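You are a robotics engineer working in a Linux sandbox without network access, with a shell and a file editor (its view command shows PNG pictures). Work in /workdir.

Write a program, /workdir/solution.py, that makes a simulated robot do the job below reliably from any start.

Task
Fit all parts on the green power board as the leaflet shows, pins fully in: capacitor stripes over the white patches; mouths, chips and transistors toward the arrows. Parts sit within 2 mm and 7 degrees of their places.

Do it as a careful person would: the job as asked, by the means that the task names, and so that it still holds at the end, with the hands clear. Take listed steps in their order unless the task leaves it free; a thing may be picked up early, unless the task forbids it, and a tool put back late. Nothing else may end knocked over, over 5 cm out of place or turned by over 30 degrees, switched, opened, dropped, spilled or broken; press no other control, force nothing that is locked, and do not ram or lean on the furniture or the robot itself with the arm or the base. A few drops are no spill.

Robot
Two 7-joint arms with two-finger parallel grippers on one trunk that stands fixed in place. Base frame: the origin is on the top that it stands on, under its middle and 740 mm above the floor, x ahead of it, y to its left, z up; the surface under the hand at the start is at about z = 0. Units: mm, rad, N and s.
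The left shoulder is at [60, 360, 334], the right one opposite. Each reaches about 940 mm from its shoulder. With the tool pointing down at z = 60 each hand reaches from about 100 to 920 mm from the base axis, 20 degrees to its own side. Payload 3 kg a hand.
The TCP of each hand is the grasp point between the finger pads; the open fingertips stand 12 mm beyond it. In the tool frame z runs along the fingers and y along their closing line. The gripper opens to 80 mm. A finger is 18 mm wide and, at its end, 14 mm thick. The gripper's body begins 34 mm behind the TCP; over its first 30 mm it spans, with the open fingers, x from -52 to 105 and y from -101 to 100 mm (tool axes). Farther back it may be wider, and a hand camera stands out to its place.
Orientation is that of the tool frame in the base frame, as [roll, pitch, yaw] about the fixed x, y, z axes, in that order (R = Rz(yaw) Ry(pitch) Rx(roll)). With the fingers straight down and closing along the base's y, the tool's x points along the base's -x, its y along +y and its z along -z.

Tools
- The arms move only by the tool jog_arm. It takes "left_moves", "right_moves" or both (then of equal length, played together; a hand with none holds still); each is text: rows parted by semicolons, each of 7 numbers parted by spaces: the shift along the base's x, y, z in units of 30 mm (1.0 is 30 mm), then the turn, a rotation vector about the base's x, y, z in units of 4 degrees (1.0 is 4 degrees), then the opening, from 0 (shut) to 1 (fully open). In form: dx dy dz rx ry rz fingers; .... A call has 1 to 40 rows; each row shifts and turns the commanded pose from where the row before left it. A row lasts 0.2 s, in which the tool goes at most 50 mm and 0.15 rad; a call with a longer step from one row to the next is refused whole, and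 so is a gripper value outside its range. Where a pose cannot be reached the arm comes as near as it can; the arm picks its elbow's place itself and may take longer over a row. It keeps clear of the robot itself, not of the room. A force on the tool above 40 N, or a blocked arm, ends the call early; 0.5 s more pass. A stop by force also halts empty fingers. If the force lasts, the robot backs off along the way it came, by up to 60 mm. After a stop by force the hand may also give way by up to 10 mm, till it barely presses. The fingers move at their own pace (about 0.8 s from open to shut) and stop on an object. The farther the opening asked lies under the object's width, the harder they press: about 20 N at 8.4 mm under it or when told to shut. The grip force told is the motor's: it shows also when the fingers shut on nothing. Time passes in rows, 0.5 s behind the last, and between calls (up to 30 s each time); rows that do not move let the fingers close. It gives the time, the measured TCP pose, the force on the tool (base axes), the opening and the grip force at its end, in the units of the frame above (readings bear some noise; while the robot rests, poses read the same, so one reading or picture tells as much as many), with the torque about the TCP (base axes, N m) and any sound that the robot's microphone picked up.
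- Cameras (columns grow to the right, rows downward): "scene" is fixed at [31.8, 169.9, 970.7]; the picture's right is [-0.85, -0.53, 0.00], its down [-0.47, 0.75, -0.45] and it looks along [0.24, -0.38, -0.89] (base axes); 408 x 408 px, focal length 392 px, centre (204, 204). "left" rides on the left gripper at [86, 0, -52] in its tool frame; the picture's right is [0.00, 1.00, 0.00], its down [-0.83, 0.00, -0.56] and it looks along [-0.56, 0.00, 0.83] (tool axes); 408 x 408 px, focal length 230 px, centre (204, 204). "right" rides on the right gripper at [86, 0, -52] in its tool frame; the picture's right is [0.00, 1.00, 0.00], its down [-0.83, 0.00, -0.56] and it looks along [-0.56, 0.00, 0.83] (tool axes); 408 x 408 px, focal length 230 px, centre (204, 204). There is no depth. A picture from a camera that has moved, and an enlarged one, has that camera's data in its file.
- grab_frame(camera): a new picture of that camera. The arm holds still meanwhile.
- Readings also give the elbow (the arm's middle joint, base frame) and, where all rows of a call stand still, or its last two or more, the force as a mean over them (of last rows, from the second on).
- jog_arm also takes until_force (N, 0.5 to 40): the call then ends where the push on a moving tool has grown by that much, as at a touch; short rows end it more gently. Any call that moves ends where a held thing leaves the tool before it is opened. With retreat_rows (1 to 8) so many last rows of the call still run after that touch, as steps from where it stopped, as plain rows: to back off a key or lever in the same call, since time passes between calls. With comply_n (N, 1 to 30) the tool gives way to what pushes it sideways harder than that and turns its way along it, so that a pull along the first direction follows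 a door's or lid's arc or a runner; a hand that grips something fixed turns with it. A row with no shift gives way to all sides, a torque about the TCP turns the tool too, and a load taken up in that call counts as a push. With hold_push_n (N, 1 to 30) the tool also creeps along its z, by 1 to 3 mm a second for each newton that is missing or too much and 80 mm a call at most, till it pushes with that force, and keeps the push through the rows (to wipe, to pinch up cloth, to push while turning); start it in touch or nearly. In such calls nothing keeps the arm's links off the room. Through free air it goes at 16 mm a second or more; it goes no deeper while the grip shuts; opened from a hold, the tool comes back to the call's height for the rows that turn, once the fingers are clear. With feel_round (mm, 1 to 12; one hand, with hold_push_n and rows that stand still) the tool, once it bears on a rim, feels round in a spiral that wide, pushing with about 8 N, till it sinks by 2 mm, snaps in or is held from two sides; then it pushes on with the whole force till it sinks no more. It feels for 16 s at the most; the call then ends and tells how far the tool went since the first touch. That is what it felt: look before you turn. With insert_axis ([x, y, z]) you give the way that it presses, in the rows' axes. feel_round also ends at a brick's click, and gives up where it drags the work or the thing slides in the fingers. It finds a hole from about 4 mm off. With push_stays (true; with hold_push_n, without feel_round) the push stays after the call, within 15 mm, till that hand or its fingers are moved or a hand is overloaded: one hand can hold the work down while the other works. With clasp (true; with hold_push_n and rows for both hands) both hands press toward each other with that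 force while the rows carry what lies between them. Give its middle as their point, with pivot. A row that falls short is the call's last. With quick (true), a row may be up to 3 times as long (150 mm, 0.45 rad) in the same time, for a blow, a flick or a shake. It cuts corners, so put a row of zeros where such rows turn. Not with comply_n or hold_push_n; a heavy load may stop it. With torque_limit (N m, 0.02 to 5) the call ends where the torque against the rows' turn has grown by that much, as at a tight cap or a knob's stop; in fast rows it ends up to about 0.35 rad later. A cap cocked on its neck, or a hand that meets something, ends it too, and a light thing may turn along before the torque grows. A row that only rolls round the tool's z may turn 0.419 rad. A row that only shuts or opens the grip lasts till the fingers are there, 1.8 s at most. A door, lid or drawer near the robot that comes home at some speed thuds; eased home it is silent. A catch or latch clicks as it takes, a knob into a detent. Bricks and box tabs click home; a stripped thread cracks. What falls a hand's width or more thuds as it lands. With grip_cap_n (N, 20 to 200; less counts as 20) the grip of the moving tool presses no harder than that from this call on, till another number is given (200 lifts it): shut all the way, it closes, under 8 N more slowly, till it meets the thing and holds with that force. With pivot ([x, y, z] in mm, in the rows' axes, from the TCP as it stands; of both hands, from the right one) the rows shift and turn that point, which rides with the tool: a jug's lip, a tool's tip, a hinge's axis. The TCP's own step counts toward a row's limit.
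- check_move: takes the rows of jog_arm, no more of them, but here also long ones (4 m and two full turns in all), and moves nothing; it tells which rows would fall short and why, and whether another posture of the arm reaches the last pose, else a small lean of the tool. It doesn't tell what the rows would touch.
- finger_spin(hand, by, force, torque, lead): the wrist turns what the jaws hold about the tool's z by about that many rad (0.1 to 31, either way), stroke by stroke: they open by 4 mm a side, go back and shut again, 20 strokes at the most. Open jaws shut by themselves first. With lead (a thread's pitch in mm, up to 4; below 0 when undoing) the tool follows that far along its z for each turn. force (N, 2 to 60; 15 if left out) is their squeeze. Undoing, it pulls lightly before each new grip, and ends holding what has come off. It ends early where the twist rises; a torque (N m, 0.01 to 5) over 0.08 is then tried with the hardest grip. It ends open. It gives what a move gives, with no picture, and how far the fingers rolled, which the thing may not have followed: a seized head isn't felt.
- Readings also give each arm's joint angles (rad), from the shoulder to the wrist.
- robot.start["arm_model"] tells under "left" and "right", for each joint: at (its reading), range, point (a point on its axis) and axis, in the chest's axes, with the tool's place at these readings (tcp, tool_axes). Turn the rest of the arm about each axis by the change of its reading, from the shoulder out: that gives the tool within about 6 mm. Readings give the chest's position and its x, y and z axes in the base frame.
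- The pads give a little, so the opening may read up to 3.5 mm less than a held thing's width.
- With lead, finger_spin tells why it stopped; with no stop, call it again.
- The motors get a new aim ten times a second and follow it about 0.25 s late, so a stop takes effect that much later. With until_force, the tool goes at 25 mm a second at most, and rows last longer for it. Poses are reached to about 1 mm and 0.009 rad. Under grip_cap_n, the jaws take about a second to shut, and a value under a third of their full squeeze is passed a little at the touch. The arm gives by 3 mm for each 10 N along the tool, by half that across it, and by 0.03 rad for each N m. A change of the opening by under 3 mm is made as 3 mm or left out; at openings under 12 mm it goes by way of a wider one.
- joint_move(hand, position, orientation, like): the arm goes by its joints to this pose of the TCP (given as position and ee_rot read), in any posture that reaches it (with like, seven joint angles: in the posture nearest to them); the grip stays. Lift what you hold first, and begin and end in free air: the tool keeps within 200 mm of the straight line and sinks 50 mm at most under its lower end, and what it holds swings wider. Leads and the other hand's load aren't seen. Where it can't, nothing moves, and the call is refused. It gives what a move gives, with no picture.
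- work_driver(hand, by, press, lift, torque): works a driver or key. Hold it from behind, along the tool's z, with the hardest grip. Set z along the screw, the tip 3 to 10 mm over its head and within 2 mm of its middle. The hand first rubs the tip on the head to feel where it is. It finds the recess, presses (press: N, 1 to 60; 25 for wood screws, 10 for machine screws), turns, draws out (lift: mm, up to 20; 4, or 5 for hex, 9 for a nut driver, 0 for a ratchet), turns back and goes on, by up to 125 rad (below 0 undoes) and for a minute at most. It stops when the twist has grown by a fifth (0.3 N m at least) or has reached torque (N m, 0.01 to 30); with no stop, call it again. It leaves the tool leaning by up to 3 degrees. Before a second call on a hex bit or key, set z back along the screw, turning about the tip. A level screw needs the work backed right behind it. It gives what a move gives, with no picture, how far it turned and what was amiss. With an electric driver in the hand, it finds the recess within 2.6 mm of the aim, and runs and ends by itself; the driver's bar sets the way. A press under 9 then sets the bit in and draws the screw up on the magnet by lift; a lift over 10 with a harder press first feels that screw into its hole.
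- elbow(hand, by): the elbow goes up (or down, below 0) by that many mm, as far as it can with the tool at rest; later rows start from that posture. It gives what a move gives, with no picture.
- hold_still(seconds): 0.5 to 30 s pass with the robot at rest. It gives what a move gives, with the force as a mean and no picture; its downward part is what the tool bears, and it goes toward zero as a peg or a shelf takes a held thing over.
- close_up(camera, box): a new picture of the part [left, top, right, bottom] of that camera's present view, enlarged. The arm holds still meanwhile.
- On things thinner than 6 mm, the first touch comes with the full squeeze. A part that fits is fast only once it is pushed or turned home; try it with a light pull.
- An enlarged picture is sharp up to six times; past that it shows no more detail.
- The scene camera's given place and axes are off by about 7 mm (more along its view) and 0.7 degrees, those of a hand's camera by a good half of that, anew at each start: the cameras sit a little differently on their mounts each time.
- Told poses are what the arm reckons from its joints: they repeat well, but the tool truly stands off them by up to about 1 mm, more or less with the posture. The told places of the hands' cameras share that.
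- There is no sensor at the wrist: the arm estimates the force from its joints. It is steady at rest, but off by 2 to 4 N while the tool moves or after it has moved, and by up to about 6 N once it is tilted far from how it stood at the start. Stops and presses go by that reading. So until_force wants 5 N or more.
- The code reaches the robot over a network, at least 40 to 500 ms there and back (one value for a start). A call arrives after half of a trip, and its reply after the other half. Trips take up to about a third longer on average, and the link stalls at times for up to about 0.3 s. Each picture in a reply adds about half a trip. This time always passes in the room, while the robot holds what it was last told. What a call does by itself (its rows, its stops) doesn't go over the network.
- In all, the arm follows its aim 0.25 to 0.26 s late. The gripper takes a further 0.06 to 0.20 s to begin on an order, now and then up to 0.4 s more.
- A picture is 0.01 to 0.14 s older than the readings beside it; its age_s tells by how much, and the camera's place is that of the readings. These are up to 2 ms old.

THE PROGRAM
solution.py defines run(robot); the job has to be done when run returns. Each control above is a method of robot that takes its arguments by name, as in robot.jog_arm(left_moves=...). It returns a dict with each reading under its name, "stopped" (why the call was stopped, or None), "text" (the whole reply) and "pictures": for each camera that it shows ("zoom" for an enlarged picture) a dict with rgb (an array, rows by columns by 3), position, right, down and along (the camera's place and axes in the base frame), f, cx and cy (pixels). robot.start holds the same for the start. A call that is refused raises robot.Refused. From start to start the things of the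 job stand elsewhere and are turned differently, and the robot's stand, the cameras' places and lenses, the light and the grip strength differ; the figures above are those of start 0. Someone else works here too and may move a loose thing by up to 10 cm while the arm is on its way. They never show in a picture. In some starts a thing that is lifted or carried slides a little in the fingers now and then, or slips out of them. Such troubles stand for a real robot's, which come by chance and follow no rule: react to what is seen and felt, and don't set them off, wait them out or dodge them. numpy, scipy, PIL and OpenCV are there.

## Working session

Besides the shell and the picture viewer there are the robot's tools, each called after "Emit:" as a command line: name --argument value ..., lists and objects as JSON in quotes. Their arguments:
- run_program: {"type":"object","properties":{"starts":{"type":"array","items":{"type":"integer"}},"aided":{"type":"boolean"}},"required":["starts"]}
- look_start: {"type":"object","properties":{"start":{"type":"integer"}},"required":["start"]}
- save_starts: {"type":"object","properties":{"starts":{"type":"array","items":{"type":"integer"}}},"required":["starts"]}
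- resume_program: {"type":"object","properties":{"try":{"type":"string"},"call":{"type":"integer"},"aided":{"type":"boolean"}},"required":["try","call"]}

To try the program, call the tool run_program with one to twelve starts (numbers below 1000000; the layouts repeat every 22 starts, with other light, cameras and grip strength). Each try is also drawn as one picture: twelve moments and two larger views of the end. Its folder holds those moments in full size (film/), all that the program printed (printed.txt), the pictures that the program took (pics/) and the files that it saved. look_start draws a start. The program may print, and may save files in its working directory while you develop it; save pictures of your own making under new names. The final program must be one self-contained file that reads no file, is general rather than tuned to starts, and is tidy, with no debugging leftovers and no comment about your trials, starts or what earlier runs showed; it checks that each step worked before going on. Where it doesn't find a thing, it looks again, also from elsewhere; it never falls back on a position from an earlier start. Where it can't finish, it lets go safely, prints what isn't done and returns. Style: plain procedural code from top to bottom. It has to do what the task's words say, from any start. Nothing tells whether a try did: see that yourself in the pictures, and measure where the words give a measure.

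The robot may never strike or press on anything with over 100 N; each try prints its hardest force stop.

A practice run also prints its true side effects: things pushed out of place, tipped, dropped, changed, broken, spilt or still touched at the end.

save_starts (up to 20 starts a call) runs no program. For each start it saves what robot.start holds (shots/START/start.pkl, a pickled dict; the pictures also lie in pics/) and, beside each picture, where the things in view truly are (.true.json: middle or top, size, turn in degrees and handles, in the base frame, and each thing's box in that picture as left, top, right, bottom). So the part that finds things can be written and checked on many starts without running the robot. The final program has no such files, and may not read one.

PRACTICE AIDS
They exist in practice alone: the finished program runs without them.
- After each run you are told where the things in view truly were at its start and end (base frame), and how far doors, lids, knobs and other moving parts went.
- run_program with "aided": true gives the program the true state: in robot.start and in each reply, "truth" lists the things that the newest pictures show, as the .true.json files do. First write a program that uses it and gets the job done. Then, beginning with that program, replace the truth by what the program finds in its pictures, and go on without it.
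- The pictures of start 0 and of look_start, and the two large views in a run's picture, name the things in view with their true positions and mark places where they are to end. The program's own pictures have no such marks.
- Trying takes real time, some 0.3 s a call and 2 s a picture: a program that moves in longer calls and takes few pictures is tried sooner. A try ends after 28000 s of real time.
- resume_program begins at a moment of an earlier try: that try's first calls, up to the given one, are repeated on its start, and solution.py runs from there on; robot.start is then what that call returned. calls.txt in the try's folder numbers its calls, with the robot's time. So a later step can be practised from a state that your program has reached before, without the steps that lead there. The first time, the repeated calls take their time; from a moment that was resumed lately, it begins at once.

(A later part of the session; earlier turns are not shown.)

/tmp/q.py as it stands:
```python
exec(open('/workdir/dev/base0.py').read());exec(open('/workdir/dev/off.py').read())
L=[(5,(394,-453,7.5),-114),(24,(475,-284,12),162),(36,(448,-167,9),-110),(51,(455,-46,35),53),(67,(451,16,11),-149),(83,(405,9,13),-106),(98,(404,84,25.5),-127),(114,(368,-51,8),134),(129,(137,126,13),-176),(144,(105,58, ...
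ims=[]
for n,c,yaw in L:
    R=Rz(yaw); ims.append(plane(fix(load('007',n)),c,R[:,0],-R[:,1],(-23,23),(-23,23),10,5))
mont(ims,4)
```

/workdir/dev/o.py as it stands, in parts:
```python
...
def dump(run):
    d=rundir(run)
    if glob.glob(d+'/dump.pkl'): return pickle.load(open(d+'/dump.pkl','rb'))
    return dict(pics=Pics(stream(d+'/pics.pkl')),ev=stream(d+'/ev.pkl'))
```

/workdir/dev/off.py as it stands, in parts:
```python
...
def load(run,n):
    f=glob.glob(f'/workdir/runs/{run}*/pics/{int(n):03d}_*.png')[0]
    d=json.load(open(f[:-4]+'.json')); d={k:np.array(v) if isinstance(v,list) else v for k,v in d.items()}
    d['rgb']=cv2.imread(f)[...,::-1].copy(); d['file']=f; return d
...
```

```bash
cd /workdir; cat src/p7_plan.py
```

```text
# ---------------------------------------------------------------- choosing grips
# A grip is a dict: the tool's pose in the part's frame, the part's width there, and a cost.

STANDOFF = 45  # from here the hand looks at a part before it closes in
APPROACH = 110  # from here it comes straight at the other hand
HOVER = 44  # a part's height over its place, clear of all that is fitted
SPARE = 9  # how much wider than a part the fingers are while it changes hands
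PRESS = 20  # newtons, with which a finger holds the foam down
RELEASE = 5  # how much they open over the board


def pad_contact(kind, pose):
    """The grip with this tool pose, centred on the part, or None if the pads would not hold there."""
    skin = MODELS[kind]["skin"]
    x, y, z = carry(inverse(pose), skin[:, :3]).T
    passed = (np.abs(x) < 9.8) & (z < 12.5)
    if passed.sum() < 20:
        return None
    low, high = y[passed].min(), y[passed].max()
    facing, pad = skin[:, 3:6] @ pose[:3, 1], (np.abs(x) < 9) & (z < 12) & (z > -8)
    flat = np.c_[skin[:, :3] @ np.cross(pose[:3, 1], [0, 0, 1]), skin[:, 2]]
    patches = [flat[pad & (y > high - 1.4) & (facing > 0.9)], flat[pad & (y < low + 1.4) & (facing < -0.9)]]
    if min(map(len, patches)) < 8:
        return None
    first, last = np.maximum(*(p.min(0) for p in patches)) - 0.5, np.minimum(*(p.max(0) for p in patches)) + 0.5
    across, upward = last - first
    if across < 4 or upward < 5 or kind in ROUND and min(-first[0], last[0]) < 3:
        return None
    cost = max(7 - across, 0) / 4 + max(16 - across, 0) / 40 + max(13 - upward, 0) / 10
    return dict(pose=pose @ shift(0, (low + high) / 2, 0), width=high - low, cost=cost)


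def grip_poses(kind, slants, levels):
    """Tool poses that come at the part's axis at these slants from its top, and at these levels."""
    for closing, slant, level in itertools.product(range(0, 360, 15 if kind in ROUND else 90), slants, levels):
        yield turn("z", closing) @ shift(0, 0, level) @ turn("y", slant) @ DOWN @ shift(0, 0, -6), slant


def hand_room(T, opening, margin):
    """How far the hand is over what lies under it, with this margin round the fingers."""
    return min(headroom(carry(T, finger_skin(opening)), margin), headroom(carry(T, PALM_SKIN), 3))


def seat_effort(hand, number, grip):
    """What it costs to set a part into its place with this grip, or None if that can't be done."""
    seat = S["board"] @ place_pose(number) @ grip["pose"]
    if seat[2, 2] > -0.8 or hand_room(seat, grip["width"] + RELEASE, 1) < 1.2:
        return None
    work = effort(hand, [seat, shift(0, 0, HOVER) @ seat])
    return None if work is None else work + 0.5 * (hand_room(seat, grip["width"] + RELEASE, 3) < 1.2)


def seating_grips(number):
    """The grips from the top with which either hand can set a part into its place, the best first."""
    kind, found = PLACES[number][0], []
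    for pose, slant in grip_poses(kind, (0, -12, 12, -24, 24), np.arange(9, 2 * MODELS[kind]["middle"][2], 2.5)):
        grip = pad_contact(kind, pose)
        for hand in HANDS if grip else ():
            work = seat_effort(hand, number, grip)
            if work is not None:
                found.append(dict(grip, hand=hand, use="seat", cost=grip["cost"] + work + abs(slant) / 25))
    return sorted(found, key=lambda grip: grip["cost"])


def lifted(T):
    """Where a part is taken from this pose: mostly up, and somewhat back along the fingers."""
    return shift(0, 0, 25) @ back(T, 25)


def pick_cost(hand, pose, grip):
    """The grip with its opening and its cost for taking up a part that lies at this pose, or None."""
    T = pose @ grip["pose"]
    lean = angle(T[:3, 2], [0, 0, -1])
    for spare, margin, extra in ((10, 3, 0), (7, 3, 0.2), (6, 1, 0.6), (4, 1, 1.2)) if lean < 52 else ():
        if all(hand_room(back(T, d), grip["width"] + spare, margin) > 0.9 for d in (0, 12, 25, STANDOFF)):
            work = effort(hand, [T, back(T, STANDOFF), lifted(T)])
            if work is None:
                return None
            return dict(grip, hand=hand, opening=grip["width"] + spare, cost=grip["cost"] + work + extra + (lean / 35) ** 2)
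    return None


def picking_grips(kind, pose):
    """All grips with which either hand can take up a part as it lies, the best first."""
    height, found = 2 * MODELS[kind]["middle"][2], []
    slants = [sign * slant for slant in (15, 30, 45, 60, 75, 90, 100, 110, 120, 135, 160) for sign in (1, -1)] + [0, 180]
    for grip_pose, slant in grip_poses(kind, slants, (-2.5, 0, height / 2, height - 8, height)):
        T = pose @ grip_pose
        if T[2, 2] > -0.62:
            continue
        width = (pad_contact(kind, grip_pose) or {"width": None})["width"]
        for margin in (3, 1) if width else ():
            short = 1.2 - min(headroom(carry(T, finger_skin(width + spare)), margin) for spare in (0, 5, 10 if margin == 3 else 6))
            grip = short < 9 and pad_contact(kind, back(grip_pose, max(short, 0) / -T[2, 2]))
            options = [pick_cost(hand, pose, grip) for hand in HANDS] if grip else []
            if any(options):
                found += filter(None, options)
                break
    return sorted(found, key=lambda grip: grip["cost"])


def rough_grips(kind, pose):
    """Grips from any side, which hold a part just well enough to move it out of a tight spot."""
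    model, found = MODELS[kind], []
    points = carry(pose, np.vstack([model["skin"][:, :3], model["pins"], model["tips"]]))
    middle = carry(pose, model["middle"])
    for heading, lean, aside in itertools.product(range(0, 360, 10), (0, -15, -25, 15, 30, 42), (0, -7, 7)):
        T = placed(turn("z", heading) @ turn("y", lean) @ DOWN, middle) @ shift(aside, 0, -7)
        along = np.abs(T[:3, 1] @ pose[:3, :3])
        askew = np.degrees(np.arccos(min(1, max(along[2], np.hypot(*along[:2]) if kind in ROUND else along[:2].max()))))
        x, y, z = carry(inverse(T), points).T
        passed = (np.abs(x) < 10) & (z < 13)
        if passed.sum() < 20:
            continue
        low, high = y[passed].min(), y[passed].max()
        T = T @ shift(0, (low + high) / 2, 0)
        short = max(0, 1.2 - min(headroom(carry(T, finger_skin(high - low + spare)), 1) for spare in (0, 6))) / -T[2, 2]
        pad = (np.abs(x) < 9) & (z + short < 10.5)
        if short < 9 and (pad & (y < low + 1.5)).any() and (pad & (y > high - 1.5)).any():
            cost = 2 + (askew / 22) ** 2 + short / 4 + abs(aside) / 10 + 1.5 * (along[2] > 0.7)
            grip = dict(pose=inverse(pose) @ back(T, short), width=high - low, cost=cost, rough=True)
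            found += filter(None, [pick_cost(hand, pose, grip) for hand in HANDS])
    return sorted(found, key=lambda grip: grip["cost"])


def sticks_in_foam(kind, pose):
    tips = carry(pose, MODELS[kind]["tips"])
    low = tips[tips[:, 2] < FOAM_TOP + 1.5]
    return pose[2, 2] > 0.6 and S["foam"][map_cells(low[:, None] + 3 * BALL)].any()


def leaning_hand(foot, toward, side, opening, height):
    """The tool's pose with one fingertip's outer edge on a spot, and the other fingertip so much higher."""
    T = np.eye(4)
    T[:3, :3] = np.c_[np.cross(side * toward, [0, 0, -1]), side * toward, [0, 0, -1]]
    T = twist(np.cross([0, 0, 1], toward) * np.arcsin(height / (opening + 14))) @ T
    return placed(T, foot) @ shift(0, -side * (opening / 2 + 14), -12)


def toppling_path(points, toward, side, opening):
    """Tool poses and openings with which one fingertip stays on the foam while the other follows the part's arc."""
    along, up = points @ toward, points[:, 2] - FOAM_TOP
    height = min(up.max() - 3.5, 21)
    edge, far = along[up < up.min() + 1.5].max(), along[up > height - 3].min()
    start = far - 3 - (up.max() - height) * height / opening
    reach = start + np.sqrt((opening + 14) ** 2 - height ** 2)
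    foot = points.mean(0) + (reach - points.mean(0) @ toward) * toward
    foot[2], radius, path = FOAM_TOP, np.hypot(edge - far, height), []
    for closed in range(0, 34, 3):
        at = max(start + closed, far)
        rise = np.sqrt(max(radius ** 2 - (at - edge) ** 2, 100)) + min((at - far) / 3, 2)
        path.append((leaning_hand(foot, toward, side, opening - closed, min(rise, 0.44 * (opening - closed + 14))), opening - closed))
        if at - edge > 0.45 * radius:
            break
    return foot, path


def toppling_grips(kind, pose):
    """Ways to tip a part out of the foam: one finger holds the foam down, and the other closes against the part's top."""
    points, middle, found = carry(pose, MODELS[kind]["skin"][:, :3]), carry(pose, MODELS[kind]["middle"]), []
    for heading, opening, side in itertools.product(range(0, 360, 30 if kind in ROUND else 90), (78, 70, 62, 54), (1, -1)):
        toward = unit((pose @ turn("z", heading))[:3, 0] * [1, 1, 0])
        foot, path = toppling_path(points, toward, side, opening)
        span, room = (foot - middle) @ toward, (foot @ toward) - (points @ toward).max() - 14
        if not S["foam"][map_cells(foot + 5 * BALL)].all() or room < 0.8 * np.ptp(points[:, 2]):
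            continue
        lane = map_cells(foot + np.arange(-span, 25)[:, None] * toward)
        cost = np.ptp(points @ toward) / 5 + (78 - opening) / 20 - 6 * toward @ pose[:3, 2]
        cost += 4 * (1 - S["foam"][lane].mean()) + 6 * (S["heights"][6][lane][:-25] > FOAM_TOP + 1).mean()
        if all(hand_room(shift(0, 0, 2) @ T, width, 1) > 1 and headroom(carry(T, PALM_SKIN), 3) > 3 for T, width in path[::2]):
            for hand in HANDS:
                work = effort(hand, [back(path[0][0], STANDOFF), path[0][0], path[-1][0], shift(0, 0, STANDOFF) @ path[-1][0]])
                if work is not None:
                    found.append(dict(pose=inverse(pose) @ path[0][0], hand=hand, use="topple", path=path,
                                      width=0, opening=opening, cost=cost + work))
    return found


def box_distance(points, boxes):
    return np.maximum(boxes[:, 0::2] - points[:, None], points[:, None] - boxes[:, 1::2]).max(2).min()


def hands_fit(giving, taking):
    """Whether two hands can hold one part with these grips, and come and go without touching."""
    for palms in (False, True):
        for still, moving in ((giving, taking), (taking, giving)):
            points = np.vstack([finger_skin(still["width"])] + [PALM_SKIN] * palms)
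            boxes = np.vstack([finger_boxes(moving["width"], moving["width"] + SPARE)] + [PALM] * palms) - [0, 0, 0, 0, 40, 0]
            if box_distance(carry(inverse(moving["pose"]) @ still["pose"], points), boxes) < 2:
                return False
    return True


def finger_clash(giving, taking):
    """A quick test that sorts out most pairs of grips: whether the fingertips are in each other's way."""
    tips = [(x, y * (giving["width"] / 2 + 7), z) for x in (-9, 9) for y in (-1, 1) for z in (0, 6, 12)]
    boxes = finger_boxes(taking["width"], taking["width"] + SPARE)
    return box_distance(carry(inverse(taking["pose"]) @ giving["pose"], tips), boxes) < 2


def best_taking(giving, seating, near=None):
    """The best of the seating grips with which the other hand can take a part over, if possible near a given one."""
    for taking in seating if near is None else sorted(seating, key=lambda grip: grip["cost"] + apart(grip["pose"], near)[1] / 40):
        if taking["hand"] != giving["hand"] and not finger_clash(giving, taking) and hands_fit(giving, taking):
            return taking
    return None


def has_failed(hand, T, failed):
    return any(hand == other and apart(T, at)[0] < 25 and apart(T, at)[1] < 20 for other, at in failed)


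def untried(grips, pose, failed, ready):
    """The grips unlike those that have failed, the best first; those that a ready hand has little way to cost less."""
    found = []
    for grip in filter(None, grips):
        T = pose @ grip["pose"]
        if not has_failed(grip["hand"], T, failed):
            detour = 0 if ready is None else min(apart(T, tool(ready))[1] / 50, 0.8) if grip["hand"] == ready else 1
            found.append(dict(grip, cost=grip["cost"] + detour))
    return sorted(found, key=lambda grip: grip["cost"])


def choose_grip(kind, pose, seating, failed, ready=None):
    """The best grip for a loose part. Its "use" is "seat", "hand over", "move", "topple" or "slide"."""
    if sticks_in_foam(kind, pose):
        return next(iter(untried(toppling_grips(kind, pose), pose, failed, ready)), None)
    options = untried([pick_cost(grip["hand"], pose, grip) for grip in seating], pose, failed, ready)
    picking = untried(picking_grips(kind, pose), pose, failed, ready)
    options += [dict(grip, use="move", cost=grip["cost"] + 4) for grip in picking[:1]]
    for grip in [grip for grip in picking if grip["pose"][2, 2] > -0.3 and grip["pose"][2, 0] < 0][:40]:
        if not seating or grip["cost"] + 0.5 + seating[0]["cost"] > min(option["cost"] for option in options):
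            break
        taking = best_taking(grip, seating)
        if taking:
            options.append(dict(grip, use="hand over", cost=grip["cost"] + taking["cost"] + 0.5))
    options = options or [dict(grip, use="move") for grip in untried(rough_grips(kind, pose), pose, failed, ready)]
    return min(options, key=lambda grip: grip["cost"]) if options else choose_slide(kind, pose, failed)


def choose_slide(kind, pose, failed):
    """For a part that no grip gets at: where shut fingers can press on it, and the way on which they draw it out."""
    H, points = S["heights"][0], carry(pose, MODELS[kind]["skin"][::3, :3])
    middle, ground = carry(pose, MODELS[kind]["middle"]), max(points[:, 2].min(), 0) + 3
    tall, low = (cv2.distanceTransform((H < z).astype(np.uint8), cv2.DIST_L2, 5) for z in (60, ground))
    ways = []
    for heading, length in itertools.product(range(0, 360, 15), (20, 35, 50, 70)):
        way = carry(turn("z", heading), [length, 0, 0])
        if all(H[map_cells(points + way * k)].max() < ground for k in np.linspace(12 / length, 1, 6)):
            cell = map_cells(middle + way)
            ways.append((length / 400 - min(tall[cell] / 110, 1) - min(low[cell] / 45, 1), way))
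    tops = points[points[:, 2] > points[:, 2].max() - 2.5]
    tops = [tops[np.argmin(np.linalg.norm(tops - middle - carry(turn("z", h), [r, 0, 0]), axis=1))]
            for r, h in [(0, 0)] + [(r, h) for r in (7, 12) for h in range(0, 360, 60)]]
    tries = sum(np.linalg.norm(at[:3, 3] - middle) < 35 for _, at in failed)
    for _, way in sorted(ways, key=lambda item: item[0])[tries:][:12]:
        for top, lean, heading in itertools.product(tops, (0, -15, -25, 20, 40), range(0, 360, 15)):
            T = placed(turn("z", heading) @ turn("y", lean) @ DOWN, top) @ shift(-9 * np.sign(lean), 0, -12)
            poses = [back(T, STANDOFF), T, shift(*way / 2) @ T, shift(*way) @ T, lifted(shift(*way) @ T)]
            if all(hand_room(P, 0, 3) > 3.5 for P in poses):
                works = {hand: effort(hand, poses) for hand in HANDS if not has_failed(hand, T, failed)}
                hands = sorted((hand for hand in works if works[hand] is not None), key=works.get)
                if hands:
                    return dict(pose=inverse(pose) @ T, hand=hands[0], use="slide", way=way, width=0, opening=0, cost=9)
    return None


def free_spots():
    """Spots of the bare mat with room round them, those within easy reach of both arms first."""
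    spots = np.array([(x, y, 0.0) for x in range(180, 600, 20) for y in range(-420, 421, 20)])
    spots = spots[S["heights"][20][map_cells(spots[:, None] + np.array([(x, y, 0) for x, y in arc(14, step=45)]))].max(1) < 1]
    tall = cv2.distanceTransform((S["heights"][0] < 60).astype(np.uint8), cv2.DIST_L2, 5)[map_cells(spots)]
    costs, chosen = np.hypot(spots[:, 0] - 400, spots[:, 1]) + 4 * np.maximum(130 - tall, 0), []
    for spot in spots[np.argsort(costs)]:
        if all(np.linalg.norm(spot - other) > 50 for other in chosen):
            chosen.append(spot)
    return chosen[:10]


def rest_spot(hand, kind, grip, seating):
    """A pose of the tool at which it can leave the held part on free ground, to be taken up better from there."""
    model, pose = MODELS[kind], tool(hand) @ inverse(grip["pose"])
    up, options = -grip["pose"][:3, 2], []
    sides = [unit(up * [1, 1, 0])] if kind in ROUND else [sign * axis for axis in np.eye(3)[:2] for sign in (1, -1)]
    sides = [side for side in (np.eye(3)[2], -np.eye(3)[2], *sides) if side @ up > 0.7] or [up]
    rests_at = [twist(unit(np.cross(pose[:3, :3] @ side, [0, 0, 1])) * np.radians(angle(pose[2, :3], side))) @ pose for side in sides]
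    for spot in free_spots():
        for rest, heading in itertools.product(rests_at, range(0, 360, 45)):
            there = placed(turn("z", heading) @ rest, spot) @ shift(*-model["middle"])
            there = shift(0, 0, -carry(there, model["corners"])[:, 2].min()) @ there
            T = there @ grip["pose"]
            short = max(0, 1.5 - hand_room(T, grip["width"] + SPARE, 3))
            T = shift(0, 0, short) @ T
            work = effort(hand, [T, back(T, STANDOFF), shift(0, 0, STANDOFF) @ T]) if short < 10 else None
            if work is not None:
                options.append((work + short / 3 + len(options) / 16, T, there))
        if len(options) > 16:
            break
    options.sort(key=lambda option: option[0])
    for _, T, there in options[:10] if seating else ():
        if (choose_grip(kind, there, seating, []) or {}).get("use") in ("seat", "hand over"):
            return T, there
    return options[0][1:] if options else None


def meeting(poses):
    """A pose of a part at which each hand can take its pose relative to it (given by hand), or None."""
    a, b = poses["left"][:3, 2], poses["right"][:3, 2]
    across = unit(b - a)
    up = unit(np.cross(np.cross(across, -a - b + 0.01 * poses["left"][:3, 0]), across))
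    level = np.eye(4)
    level[:3, :3] = np.cross(across, up), across, up
    spots = carry(S["board"], [(x, y, 150) for x in (-280, -230, -330, -400, 280, 230, 330) for y in (35, 90)])
    best = (np.inf, None)
    for spot in sorted(spots, key=lambda p: np.hypot(p[0] - 400, p[1])):
        for heading, pitch, roll in itertools.product((0, -25, 25), (0, -25), (0, -20, 20)):
            part = placed(turn("z", heading) @ turn("y", pitch) @ turn("x", roll) @ level, spot)
            ways = {hand: [part @ poses[hand], back(part @ poses[hand], APPROACH)] for hand in HANDS}
            cost = (abs(heading) + abs(pitch) + abs(roll)) / 150
            if cost > best[0] or not all(hand_is_clear(hand, T, 20) for hand in HANDS for T in ways[hand]):
                continue
            works = [effort(hand, ways[hand]) for hand in HANDS]
            if None not in works and cost + max(works) < best[0]:
                left, right = (posture(hand, ways[hand][0]) for hand in HANDS)
                if arm_room("left", posture("left", ways["left"][1], left), right) > 25:
                    best = (cost + max(works), part)
        if best[0] < 0.5:
            break
    return best[1]
```

```bash
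cd /workdir; cat dev/dbg.py | cut -c1-220; cat dev/o.py | cut -c1-200; cat dev/p.py; ls dev
```

```text
import time as _t, pickle as _pk, collections as _co, traceback as _tb, re as _re, zlib as _z
np.set_printoptions(precision=2,suppress=True,linewidth=160)
_T=_co.defaultdict(lambda:[0,0.]); _LOG=open('log.txt','w'); _PF=open('pics.pkl','wb'); _EF=open('ev.pkl','wb'); _D=[0]; _NP=[0]; _CNT=_co.Counter()
_NAMES={'blue relay':'relay','yellow film capacitor':'film capacitor','large transformer':'transformer','red control card':'control card'}
def log(*a): print('%4d %4.0f'%(S.get('calls',0),S['reading']['t']),' '*_D[0],*a,file=_LOG,flush=True)
_command=command
def command(name,**k):
    t=_t.time(); held=dict(S['held'])
    try: r=_command(name,**k); S['calls']=S.get('calls',0)+1
    except S['robot'].Refused as e:
        log('REFUSED',name,k.get('hand'),np.round(k.get('position',0)),str(e)[:70]); raise
    finally: _T[name][0]+=1; _T[name][1]+=_t.time()-t
    if r.get('truth') is not None: S['truth']=r['truth']
    if r.get('stopped') and 'as much as was asked' not in r['stopped']:
        log('STOP',name,S.get('tag'),r['stopped'][:110],tool('left')[:3,3].round(),tool('right')[:3,3].round()); _CNT['STOP']+=1
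    if held!=S['held']: log('LOST',S.get('tag'),held,S['lost at'][0].round()); _CNT['LOST']+=1
    m=_re.search(r'[^.\n]*(thud|sound|click|crack)[^.\n]*',r.get('text',''))
    if m: log('SOUND',m.group(0)[:120]); _CNT['SOUND']+=1
    return r
_photograph=photograph
def photograph(hand,target,radius):
    v=_photograph(hand,target,radius); v['n']=_NP[0]; _NP[0]+=1
    d={k:x for k,x in v.items() if k not in('bare','pads')}
    _pk.dump(dict(d,rgb=cv2.imencode('.png',v['rgb'].round().astype(np.uint8))[1],truth=S.get('truth'),target=np.array(target),tag=S.get('tag'),call=S['calls'],joints={h:joints(h) for h in HANDS},tools={h:tool(h) for h i
def _slim(x):
    if isinstance(x,dict): return {k:_slim(v) for k,v in x.items() if k not in('rgb','bare','pads')}
    if isinstance(x,(list,tuple)): return [_slim(v) for v in x[:6]]
    return x
def _true(kind,p):
    c=[(np.linalg.norm(np.array(x['centre'])[:2]-p[:2]),i) for i,x in enumerate(S.get('truth') or []) if _NAMES.get(x['name'],x['name'])==kind and 'centre' in x]
    return (min(c)[0],S['truth'][min(c)[1]]) if c else (None,None)
def _say(x):
    if isinstance(x,dict) and 'score' in x:
        return '<%s %s t%.0f s%.0f c%.2f e%.2f p%.2f>'%(x['kind'][:7],' '.join('%.0f'%v for v in middle_of(x)),angle(x['pose'][:3,2],[0,0,1]),x['score'],x['colours'],x['edges'],x.get('pins',0))
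    if isinstance(x,dict) and 'width' in x: return '{%s %s w%.0f%s c%.1f %s sl%.0f cl%.0f}'%(x.get('hand')[0],x.get('use','B')+'R'*bool(x.get('rough')),x['width'],'+%.0f'%(x['opening']-x['width']) if 'opening' in x else 
    if isinstance(x,dict) and 'camera' in x: return 'pic%d'%x['n']
    if isinstance(x,np.ndarray): return '('+' '.join('%.0f'%v for v in (x[:3,3] if x.shape==(4,4) else x.ravel()))+')'
    if isinstance(x,(list,tuple)): return '['+' '.join(_say(v) for v in x[:3])+']' if len(x)<5 and not(x and isinstance(x[0],dict) and 'score' in x[0]) else '[%d %s]'%(len(x),_say(x[0]))
    return str(x)
def _wrap(name,args=(),tag=False,only=None,extra=None):
    f=globals()[name]
    def g(*a,**k):
        old=S.get('tag'); t=_t.process_time(); c=S.get('calls',0); n=_NP[0]
        if tag: S['tag']=name
        _D[0]+=1
        try: r=f(*a,**k)
        finally: _D[0]-=1; S['tag']=old
        if only is None or only(r):
            _CNT[name]+=1
            log(name,*[_say(a[i]) for i in args],'->',_say(r),extra(a,r) if extra else '','p%d-%d'%(n,_NP[0]-1) if _NP[0]>n else '','cpu%.0f'%(_t.process_time()-t) if _t.process_time()-t>8 else '')
            _pk.dump((name,_slim(a),_slim(r),c,S.get('calls',0),list(S['fitted']),n,_NP[0]),_EF); _EF.flush()
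        return r
    globals()[name]=g
def _vs(f):
    d,x=_true(f['kind'],middle_of(f))
    return '' if d is None else 'T:d%.0f dz%.0f t%d'%(d,carry(f['pose'],MODELS[f['kind']]['middle']-[0,0,2.2])[2]-x['centre'][2],x.get('tilt',-1))
_gaps=lambda a,r:'g%.1f/%.1f'%(gap('left'),gap('right'))
_wrap('examine',(0,),True,extra=lambda a,r:_vs(r[0][0]) if r else _vs(a[0]))
_wrap('look_again',(),True,extra=lambda a,r:_vs(r or a[1][0]))
for _n,_a in (('take_hold',()),('topple',()),('hand_over',()),('inspect',())): _wrap(_n,_a,True,extra=_gaps)
for _n,_a in (('survey',()),('scan',(0,)),('scan_board',()),('slide',(1,)),('put_down',()),('set_in',(2,)),('sight_place',()),('peck',()),('calibrate',(0,)),('has_slipped',())): _wrap(_n,_a,True)
for _n,_a in (('make_room',(0,)),('measure_held',(2,)),('own_fit',()),('seating_grips',(0,)),('sits',(0,1))): _wrap(_n,_a)
_wrap('choose_grip',(),only=lambda r:_D[0]<2 and S.get('tag')!='put_down')
for _n,_a in (('travel',(0,1)),('meet',(0,)),('meeting',()),('rest_spot',()),('seatable',()),('look',(0,)),('park',(0,)),('convincing',())): _wrap(_n,_a,only=lambda r,_n=_n:(r is None or r is False or r is np.False_) and
_follow=follow
def follow(hand,poses,step=42.,**o):
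    r=_follow(hand,poses,step,**o)
    if S.get('tag') in('slide','topple') or not r: log('follow',hand[0],r,o.get('until_force',''),'off',difference(poses[-1],tool(hand))[:3].round(1),'F',S['reading'][hand+'_wrist_force'],'' if r or S['reading']['stopped
    return r
def _verdict(n):
    kind=PLACES[n][0]; P=S['board']@place_pose(n); d,x=_true(kind,P[:3,3])
    if d is None or d>20: return None,'?'
    m=180 if kind in EITHER_WAY else 360; e=(x['yaw']-np.degrees(np.arctan2(P[1,0],P[0,0]))+m/2)%m-m/2
    return d<3 and abs(e)<7 and x['tilt']<5 and x['foot_top_z'][0]<19.5,'d%.1f y%.0f t%d z%d'%(d,e,x['tilt'],x['foot_top_z'][0])
_confirm=confirm
def confirm(n,hand=None):
    S['tag']='confirm'; r=_confirm(n,hand); S['tag']=None; ok,text=_verdict(n); log('CONFIRM',n,r,'truth',ok,text)
    if ok is not None and ok!=r: _CNT['wrong verdict %d'%n]+=1
    return r if not TRUST_TRUTH or not S.get('truth') else (r or ok is not False) if ok is not False or r else False
def checkpoint():
    keep={k:v for k,v in S.items() if k not in('robot','reading','heights','furniture','truth')}
    open('cp%d.pkl'%S['calls'],'wb').write(_z.compress(_pk.dumps(keep),1))
_locate=locate
def locate(kind):
    checkpoint(); log('--- locate',kind); return _locate(kind)
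_fit_part=fit_part
def fit_part(n):
    t=S['reading']['t']; c=_CNT.copy(); log('=====',n,PLACES[n][0]); r=_fit_part(n); d=_CNT-c
    log('RESULT',n,r,'%.0fs'%(S['reading']['t']-t),' '.join('%s%d'%(k,d[k]) for k,lim in(('examine',1),('topple',0),('slide',0),('put_down',0),('inspect',1),('peck',1),('survey',0),('LOST',0),('STOP',0),('travel',0)) if 
def restore(robot,path):
    S.update(_pk.loads(_z.decompress(open(path,'rb').read()))); S.update(robot=robot,reading=robot.start); f,c=S['foam'],S['clutter']
    map_furniture(); S.update(foam=f,clutter=c); map_heights()
TRUST_TRUTH=True
import pickle,sys,glob,zlib,numpy as np,cv2
np.set_printoptions(precision=2,suppress=True,linewidth=170)
def show(im,n='a'): cv2.imwrite(f'/workdir/v/{n}.png',np.clip(im,0,255).astype(np.uint8)[...,::-1] if im.ndim==3 else np.clip(im,0,255).astype(np.uint8))
def mont(ims,cols,n='a'):
    ims=list(ims)
    while len(ims)%cols: ims.append(ims[0]*0)
    show(np.vstack([np.hstack(ims[i:i+cols]) for i in range(0,len(ims),cols)]),n)
def stream(path):
    out=[]
    with open(path,'rb') as f:
        while True:
            try: out.append(pickle.load(f))
            except Exception: return out
class Pics(list):
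    def __getitem__(s,i):
        p=list.__getitem__(s,i); return dict(p,rgb=cv2.imdecode(p['rgb'],1))
def rundir(run): return glob.glob(f'/workdir/runs/{run}')[0] if glob.glob(f'/workdir/runs/{run}') else glob.glob(f'/workdir/runs/{run}*')[0]
def cps(run): return sorted(int(f.split('/cp')[-1][:-4]) for f in glob.glob(rundir(run)+'/cp*.pkl'))
def cp(run,call=10**9): return pickle.loads(zlib.decompress(open(rundir(run)+'/cp%d.pkl'%max([c for c in cps(run) if c<=call] or cps(run)[:1]),'rb').read()))
def dump(run):
    d=rundir(run)
    if glob.glob(d+'/dump.pkl'): return pickle.load(open(d+'/dump.pkl','rb'))
    return dict(pics=Pics(stream(d+'/pics.pkl')),ev=stream(d+'/ev.pkl'))
exec(open('/workdir/dev/o.py').read())
D=dump(sys.argv[1]); ims=[]; cols=int(sys.argv[2]); sz=min(408,1224//cols)
for n in sys.argv[3:]:
    p=D['pics'][int(n)]; im=cv2.resize((255*(p['rgb']/255.)**.75).astype(np.uint8),(sz,sz),interpolation=cv2.INTER_AREA)
    cv2.putText(im,'%s %s %s'%(n,p['hand'][0],p['tag']),(2,14),0,.5,(255,255,0)); ims.append(im)
mont(ims,cols)
base0.py
bp.pkl
dbg.py
e1.py
e2.py
e3.py
e4.py
fits_011_start4.pkl
fits_012_start12.pkl
load.py
mont.py
n.py
o.py
off.py
p.py
q.py
sh.py
sub.py
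t1.py
t2.py
t3.py
t4.py
t5.py
v1.py
x1.py
x2.py
x3.py
xh.py
```

```bash
cd /workdir; for r in 014_start4 015_start4 016_start4 017_start4 018_start4; do echo "## $r"; tail -n 22 runs/$r/log.txt | cut -c1-150; done
```

```text
## 014_start4
## 015_start4
   3   131  REFUSED joint_move right [330.  70.  83.] [ 3.14 -0.52  1.57] [ 0.1   0.84  0.91  2.45  0.68 -0.37  1.56] it found no way there; nothing m
## 016_start4
   2   129  travel right [350.  60.  66.] -> False  
  18   159  STOP jog_arm stopped in row 2 (left hand): the held thing left the tool; the commanded pose is now the measured one
  18   159  follow left False {} off [-0.5  0.6  0.3] at [384.7 154.1  64.1] F [-0.2, 0.8, 0.9]
  19   161  follow left False {} off [ 0.3 -1.  10.4] at [385.  153.1  43.5] F [-8.4, 3.4, 31.6]
  22   166  STOP jog_arm stopped in row 2 (left hand): the force on the tool passed its limit at 40 N (the readings are from after the stop); the comm
  22   166  follow left False {} off [-0.1 -1.7  3.9] at [384.9 151.4  41.4] F [1.3, 0.3, 2.7]
  25   170  follow left False {} off [-0.1  0.   5.8] at [384.8 151.4  41.2] F [-4.0, 4.3, 19.2]
  26   173  follow left False {} off [-0.7  0.  -5.9] at [384.1 151.4  60.3] F [-0.7, 1.0, 0.4]
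## 017_start4
## 018_start4
  12   144  follow left False {} off [-0.85 -1.14  2.44] at [446.7 177.7  29.6] F [-2.8, -2.0, 2.1]
  13   146  STOP jog_arm stopped in row 1 (left hand): the force on the tool passed its limit at 40 N (the readings are from after the stop); the comm
  13   146  follow left False {} off [-0.22 -1.57  1.89] at [448.  178.8  29.8] F [-0.5, -1.8, -2.2]tail: cannot open 'runs/014_start4/log.txt' for reading: No such file or directory
```

```bash
cd /workdir; ls runs/013_start4 runs/014_start4 runs/016_start4; cat runs/016_start4/log.txt | cut -c1-200; cat runs/016_start4/printed.txt | cut -c1-200 | head -40; cat dev/x1.py dev/x2.py | cut -c1-200
```

```text
runs/013_start4:
calls.txt
dump.pkl
film
film.png
log.txt
pics
printed.txt
solution.py

runs/014_start4:
calls.txt
film
film.png
m.png
pics
printed.txt
solution.py

runs/016_start4:
calls.txt
film
film.png
log.txt
m.png
o.pkl
pics
printed.txt
solution.py
   2   129  travel right [350.  60.  66.] -> False  
  18   159  STOP jog_arm stopped in row 2 (left hand): the held thing left the tool; the commanded pose is now the measured one
  18   159  follow left False {} off [-0.5  0.6  0.3] at [384.7 154.1  64.1] F [-0.2, 0.8, 0.9]
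  19   161  follow left False {} off [ 0.3 -1.  10.4] at [385.  153.1  43.5] F [-8.4, 3.4, 31.6]
  22   166  STOP jog_arm stopped in row 2 (left hand): the force on the tool passed its limit at 40 N (the readings are from after the stop); the commanded
  22   166  follow left False {} off [-0.1 -1.7  3.9] at [384.9 151.4  41.4] F [1.3, 0.3, 2.7]
  25   170  follow left False {} off [-0.1  0.   5.8] at [384.8 151.4  41.2] F [-4.0, 4.3, 19.2]
  26   173  follow left False {} off [-0.7  0.  -5.9] at [384.1 151.4  60.3] F [-0.7, 1.0, 0.4]
True False [-0.   -1.3   0.    2.7   0.    1.74  0.  ] 98.84256076201586
dz-45 [445.  172.9  22.7] [-0.3, 0.5, 1.2] 1.4 22.8 
dz-40 [ 230.8 -360.1  397.9] [1.0, -1.3, 1.1] 1.8 0.0 
dz-5 [ 230.4 -360.3  393.2] [2.3, -0.2, 1.9] 2.1 0.0 
dz-3 [ 230.5 -360.1  389.6] [0.9, 0.0, 1.2] 1.5 0.0 
dz3 [444.7 173.6  24.5] [-0.2, -0.9, -2.1] 1.2 12.5 
dz3 [444.9 173.5  27.8] [0.4, -0.2, -2.9] 1.1 12.5 
dz3 [444.8 173.4  30.5] [0.8, 0.2, -3.5] 1.2 12.5 
dz3 [445.2 173.5  33.7] [0.7, 0.9, -3.7] 1.1 12.5 
dz3 [444.7 173.7  37.2] [0.5, 1.4, -3.4] 1.2 12.5 
dz3 [445.1 174.7  41.1] [0.1, 2.1, -3.9] 1.1 12.5 
dz3 [445.3 173.6  44.2] [0.0, 1.7, -4.5] 1.2 12.5 
dz20 [444.9 173.9  63.4] [-0.1, 0.7, -4.0] 1.1 12.5 
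STOP 18 stopped in row 2 (left hand): the held thing left the tool; the commanded pose is now the measured o
dz-2 [384.9 152.1  42.8] [-9.4, 0.8, 32.8] 1.7 0.0 
dz-2 [384.7 151.5  41.5] [-10.5, -2.5, 35.0] 1.7 0.0 
STOP 22 stopped in row 2 (left hand): the force on the tool passed its limit at 40 N (the readings are from 
dz-2 [384.9 151.4  41.4] [1.3, 0.3, 2.7] 1.9 0.0 stopped in row 2 (left hand): the force on the tool passed i
dz-2 [384.8 151.4  41.4] [-0.8, 1.9, 7.9] 2.0 0.0 
dz-2 [384.8 151.4  41.3] [-2.4, 3.0, 13.4] 2.0 0.0 
dz-2 [384.8 151.4  41.2] [-4.0, 4.3, 19.2] 1.9 0.0 
dz25 [384.1 151.4  60.3] [-0.7, 1.0, 0.4] 1.9 0.0 
def restore(robot,run):
    import glob
    D=_pk.load(open(glob.glob(f'/workdir/runs/{run}*/dump.pkl')[0],'rb'))
    S.update(D['S']); S.update({"robot": robot, "reading": robot.start, "working": "right", "fitted": [], "seen": [], 'calls':0})
    S.update(held={hand: None for hand in HANDS}, aim={hand: tool(hand) for hand in HANDS}, opening={hand: gap(hand) for hand in HANDS})
    map_furniture(); map_heights()
def say(t,h): print(t,tool(h)[:3,3].round(1),S['reading'][h+'_wrist_force'],round(S['reading'][OTHER[h]+'_wrist_force'][2],1),gap(h),(S['reading'].get('stopped') or '')[:60])
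def run(robot):
    restore(robot,'013_start4'); ims=[]
    def pic(h='left'): ims.append(robot.grab_frame(camera=h)['pictures'][h]['rgb'].copy())
    def dz(h,z,q=0,**k):
        follow(h,[shift(0,0,z)@S['aim'][h]],**k)
        if not q: say('dz%s'%z,h)
    set_fingers('right',0)
    T=placed(turn('z',-90)@turn('y',10)@DOWN,[350,60,8+13])
    print(park('right'),travel('right',shift(0,0,45)@T),joints('right'),arm_room('right',joints('right'),joints('left')))
    dz('left',-45,step=5); set_fingers('left',0)
    dz('right',-40,step=8); dz('right',-5,step=2); dz('right',-3,step=1)
    for i in range(7): dz('left',3,step=1)
    pic(); dz('left',20,step=5); pic()
    dz('right',60,1,step=10); park('right')
    follow('left',[shift(-60,-20,0)@S['aim']['left']]); dz('left',-31,1,step=5)
    for i in range(6): dz('left',-2,step=1)
    pic(); dz('left',25,step=5); pic()
    cv2.imwrite('m.png',np.hstack(ims)[...,::-1])
    dz('left',100,1); out=[]
    import re
    rng=np.random.default_rng(1)
    travel('left',placed(DOWN,[400,-120,150]))
    while len(out)<160:
        a=rng.uniform(-.6,1.9); r=rng.uniform(110,230)
        T=placed(turn('z',rng.uniform(0,360))@turn('y',rng.uniform(-25,45))@DOWN,[60+r*np.cos(a),-360+r*np.sin(a),rng.choice([15,60,150,280])])
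        q=posture('left',T)
        if q is None or np.abs(q-joints('left')).max()>2.4: continue
        H=S.pop('heights'); room=arm_room('left',q,joints('right')); S['heights']=H
        if not -25<room<60: continue
        d=difference(S['aim']['left'],T)
        t=robot.check_move(left_moves=' '.join('%.4f'%x for x in np.r_[d[:3]/30,np.degrees(d[3:])/4,0]))['text']
        out.append((room,T,q,t))
    _pk.dump((out,joints('right')),open('o.pkl','wb'))
def run(robot):
    restore(robot,'013_start4'); ims=[]
    c=np.array([446,174,8.])
    park('right'); set_fingers('right',0)
    best=[]
    for r,b,h,l in itertools.product((60,80,110),range(150,260,15),range(0,360,20),(25,40,50,-25)):
        p=c+carry(turn('z',b),[r,0,0]); T=placed(turn('z',h)@turn('y',l)@DOWN,p); T=shift(0,0,8-carry(T,finger_skin(0))[:,2].min())@T
        if hand_room(T,0,3)<-.5 or p[1]<40: continue
        w=effort('right',[T,shift(0,0,45)@T],joints('left'))
        if w is not None and arm_room('right',posture('right',T),posture('left',shift(0,0,-45)@tool('left')))>15: best.append((w+r/60,T,r,b,h,l))
    best.sort(key=lambda x:x[0]); print(len(best),best[0][2:]); T=best[0][1]
    print(travel('right',shift(0,0,45)@T))
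    def pic(): ims.append(photograph('right',c,60)['rgb'].astype(np.uint8))
    def dz(h,z,q=0,**k):
        follow(h,[shift(0,0,z)@S['aim'][h]],**k)
        if not q: say('dz%s'%z,h)
    dz('right',-40,step=8); dz('right',-5,step=2); dz('right',-4,step=1)
    dz('left',-45,step=5); set_fingers('left',0); say('grip','left'); pic()
    for i in range(8):
        dz('left',2,step=1)
        if i==3: pic()
    say('r','right'); dz('left',15,step=3); pic()
    dz('right',45,1,step=10); follow('left',[shift(-40,-20,0)@S['aim']['left']]); c=c+[-40,-20,0]; dz('left',-24,step=5)
    for i in range(5): dz('left',-2,step=1)
    pic(); dz('left',10,step=3); pic(); dz('left',20,step=3); pic()
    cv2.imwrite('m.png',cv2.resize(np.vstack([np.hstack(ims[:3]),np.hstack(ims[3:6])])[...,::-1],None,fx=.7,fy=.7,interpolation=cv2.INTER_AREA))
```

```bash
cd /workdir; cat dev/q.py; python3 - <<'E'
exec(open('/workdir/dev/o.py').read())
for s in (4,5,10,13,14,16,18,20):
    D=dump('022_start%d'%s)
    print(s,[(e[0][:4],e[6],e[7]-1) for e in D['ev'] if e[0] in('examine','topple')][:30])
E
python3 - <<'E'
import json
d=json.load(open('/workdir/shots/4/pics/000_scene.true.json')) if True else 0
print(str(d)[:1500])
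E
```

```text
exec(open('/workdir/dev/o.py').read())
# q.py COLS run:n run:n ... ; run:tag picks all pics with that tag
ims=[]; cols=int(sys.argv[1]); sz=min(408,1224//cols); Ds={}
for a in sys.argv[2:]:
    run,ns=a.split(':'); D=Ds.setdefault(run,None) or dump(run); Ds[run]=D
    for n in ns.split(','):
        idx=[int(n)] if n.isdigit() else list(range(int(n.split('-')[0]),int(n.split('-')[1])+1)) if n[0].isdigit() else [i for i,p in enumerate(list.__iter__(D['pics'])) if p['tag']==n]
        for i in idx:
            p=D['pics'][i]; im=cv2.resize((255*(p['rgb']/255.)**.75).astype(np.uint8),(sz,sz),interpolation=cv2.INTER_AREA)
            cv2.putText(im,'%s:%d %s %s'%(run.split('start')[-1],i,p['hand'][0],p['tag']),(2,14),0,.5,(255,255,0)); ims.append(im)
mont(ims[:30],cols)
4 [('exam', 18, 18), ('topp', 20, 25), ('exam', 26, 26), ('topp', 28, 33), ('exam', 34, 34), ('exam', 35, 35), ('exam', 36, 36), ('exam', 37, 37), ('exam', 38, 38), ('exam', 39, 39)]
5 [('exam', 18, 18), ('topp', 20, 35), ('exam', 36, 36), ('exam', 37, 37), ('exam', 38, 38), ('topp', 40, 56), ('exam', 57, 57)]
10 [('exam', 18, 18), ('topp', 20, 34), ('exam', 35, 35), ('exam', 36, 36), ('topp', 38, 52), ('exam', 53, 53), ('topp', 55, 62), ('exam', 63, 63), ('topp', 65, 72), ('exam', 73, 73), ('topp', 75, 91)]
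13 [('exam', 18, 18), ('topp', 20, 35), ('exam', 36, 36), ('topp', 38, 53), ('exam', 54, 54), ('exam', 55, 55), ('exam', 56, 56), ('topp', 58, 74), ('exam', 75, 75), ('exam', 76, 76), ('exam', 77, 77)]
14 [('exam', 18, 18), ('topp', 20, 25), ('exam', 26, 26), ('exam', 27, 27), ('exam', 29, 29), ('topp', 31, 36), ('exam', 37, 37), ('exam', 38, 38), ('exam', 39, 39), ('exam', 40, 40)]
16 [('exam', 18, 18), ('exam', 19, 19), ('exam', 20, 20), ('exam', 21, 21), ('exam', 22, 22)]
18 [('exam', 18, 18), ('exam', 20, 20), ('exam', 22, 22), ('topp', 24, 32), ('exam', 33, 33)]
20 [('exam', 18, 18), ('topp', 20, 36), ('exam', 37, 37)]
{'time_s': 0.0, 'things': [{'name': 'fuse holder', 'centre': [265.0, -494.0, 15.0], 'size': [32.0, 12.0, 22.0], 'yaw': 112.0, 'tilt': 0, 'foot_top_z': [4.0, 26.0], 'box': [332, 215, 344, 222]}, {'name': 'yellow film capacitor', 'centre': [168.0, -129.0, 6.0], 'size': [26.0, 11.0, 24.0], 'yaw': -38.0, 'tilt': 90, 'foot_top_z': [0.0, 11.0], 'box': [207, 229, 218, 240]}, {'name': 'yellow film capacitor', 'centre': [496.0, 246.0, 6.0], 'size': [26.0, 11.0, 24.0], 'yaw': 34.0, 'tilt': 90, 'foot_top_z': [0.0, 11.0], 'box': [104, 109, 113, 120]}, {'name': 'blue relay', 'centre': [446.0, 174.0, 17.0], 'size': [29.0, 13.0, 26.0], 'yaw': -113.0, 'tilt': 0, 'foot_top_z': [4.0, 30.0], 'box': [121, 126, 132, 136]}, {'name': 'green terminal', 'centre': [330.0, 271.0, 7.0], 'size': [24.0, 13.0, 24.0], 'yaw': -14.0, 'tilt': 90, 'foot_top_z': [0.0, 13.0], 'box': [85, 158, 95, 168]}, {'name': 'orange terminal', 'centre': [312.0, -306.0, 7.0], 'size': [16.0, 13.0, 24.0], 'yaw': 179.0, 'tilt': 90, 'foot_top_z': [0.0, 13.0], 'box': [273, 192, 281, 199]}, {'name': 'drum inductor', 'centre': [445.0, -184.0, 9.0], 'size': [18.0, 18.0, 26.0], 'yaw': -166.0, 'tilt': 90, 'foot_top_z':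 [0.0, 18.0], 'box': [237, 144, 246, 151]}, {'name': 'drum inductor', 'centre': [605.0, -396.0, 9.0], 'size': [18.0, 18.0, 26.0], 'yaw': -1.0, 'tilt': 90, 'foot_top_z': [0.0, 18.0], 'box': [310, 105, 318, 112]}, {'name': 'small capacitor', 'centre': [480.0, -559.0, 8.0], 'size': [16.0, 16.0, 30.0], 'yaw': 14.0, 'tilt': 90,
```

```bash
cd /workdir; cat runs/017_start4/printed.txt | cut -c1-120 | head -30;  cat runs/018_start4/printed.txt | cut -c1-120 | head -30; python3 dev/q.py 5 022_start4:18,23,24,35,36 022_start10:35,24,37,42,44 022_start13:18,25,26,56,64 022_start14:18,24,37,39,40 022_start16:18,19,22 022_start5:37,57 022_start18:18,22,28,31,33
```

```text
Traceback (most recent call last):
  File "solution.py", line 1900, in run
    print(len(vp),travel('right',vp[0][1]))
                                 ~~^^^
IndexError: list index out of range
True
dz-45 [444.7 173.8  22.6] [-1.0, 2.0, 0.6] [-0.25, -0.13, -0.08] 22.8 
grip [444.8 173.7  22.6] [-0.5, 1.6, 1.1] [-0.23, -0.15, -0.02] 12.5 
rock4 [445.  174.5  24.6] [-0.1, 0.8, 0.3] [0.13, -0.25, 0.01] 12.5 
rock8 [445.6 175.4  25.5] [-2.0, -1.6, 1.6] [0.34, -0.29, -0.08] 12.5 
rock12 [445.6 176.3  26.1] [-1.7, -1.3, 1.6] [0.4, -0.34, 0.04] 12.5 
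rock16 [446.6 176.8  27.1] [0.9, 0.1, -2.0] [0.13, -0.1, 0.09] 12.5 
rock20 [446.7 177.7  29.6] [-2.8, -2.0, 2.1] [0.49, -1.05, -0.29] 12.5 
STOP 13 stopped in row 1 (left hand): the force on the tool passed its limit at 40 N (the readings are from 
rock25 [448.  178.8  29.8] [-0.5, -1.8, -2.2] [0.36, -0.19, 0.02] 12.5 stopped in row 1 (left hand): the force on the to
dz10 [448.5 179.7  40.3] [0.6, -0.3, -4.8] [0.08, -0.23, 0.0] 12.5 
dz15 [448.5 179.5  55.3] [0.0, -0.3, -4.4] [-0.12, -0.11, -0.01] 12.5 
```

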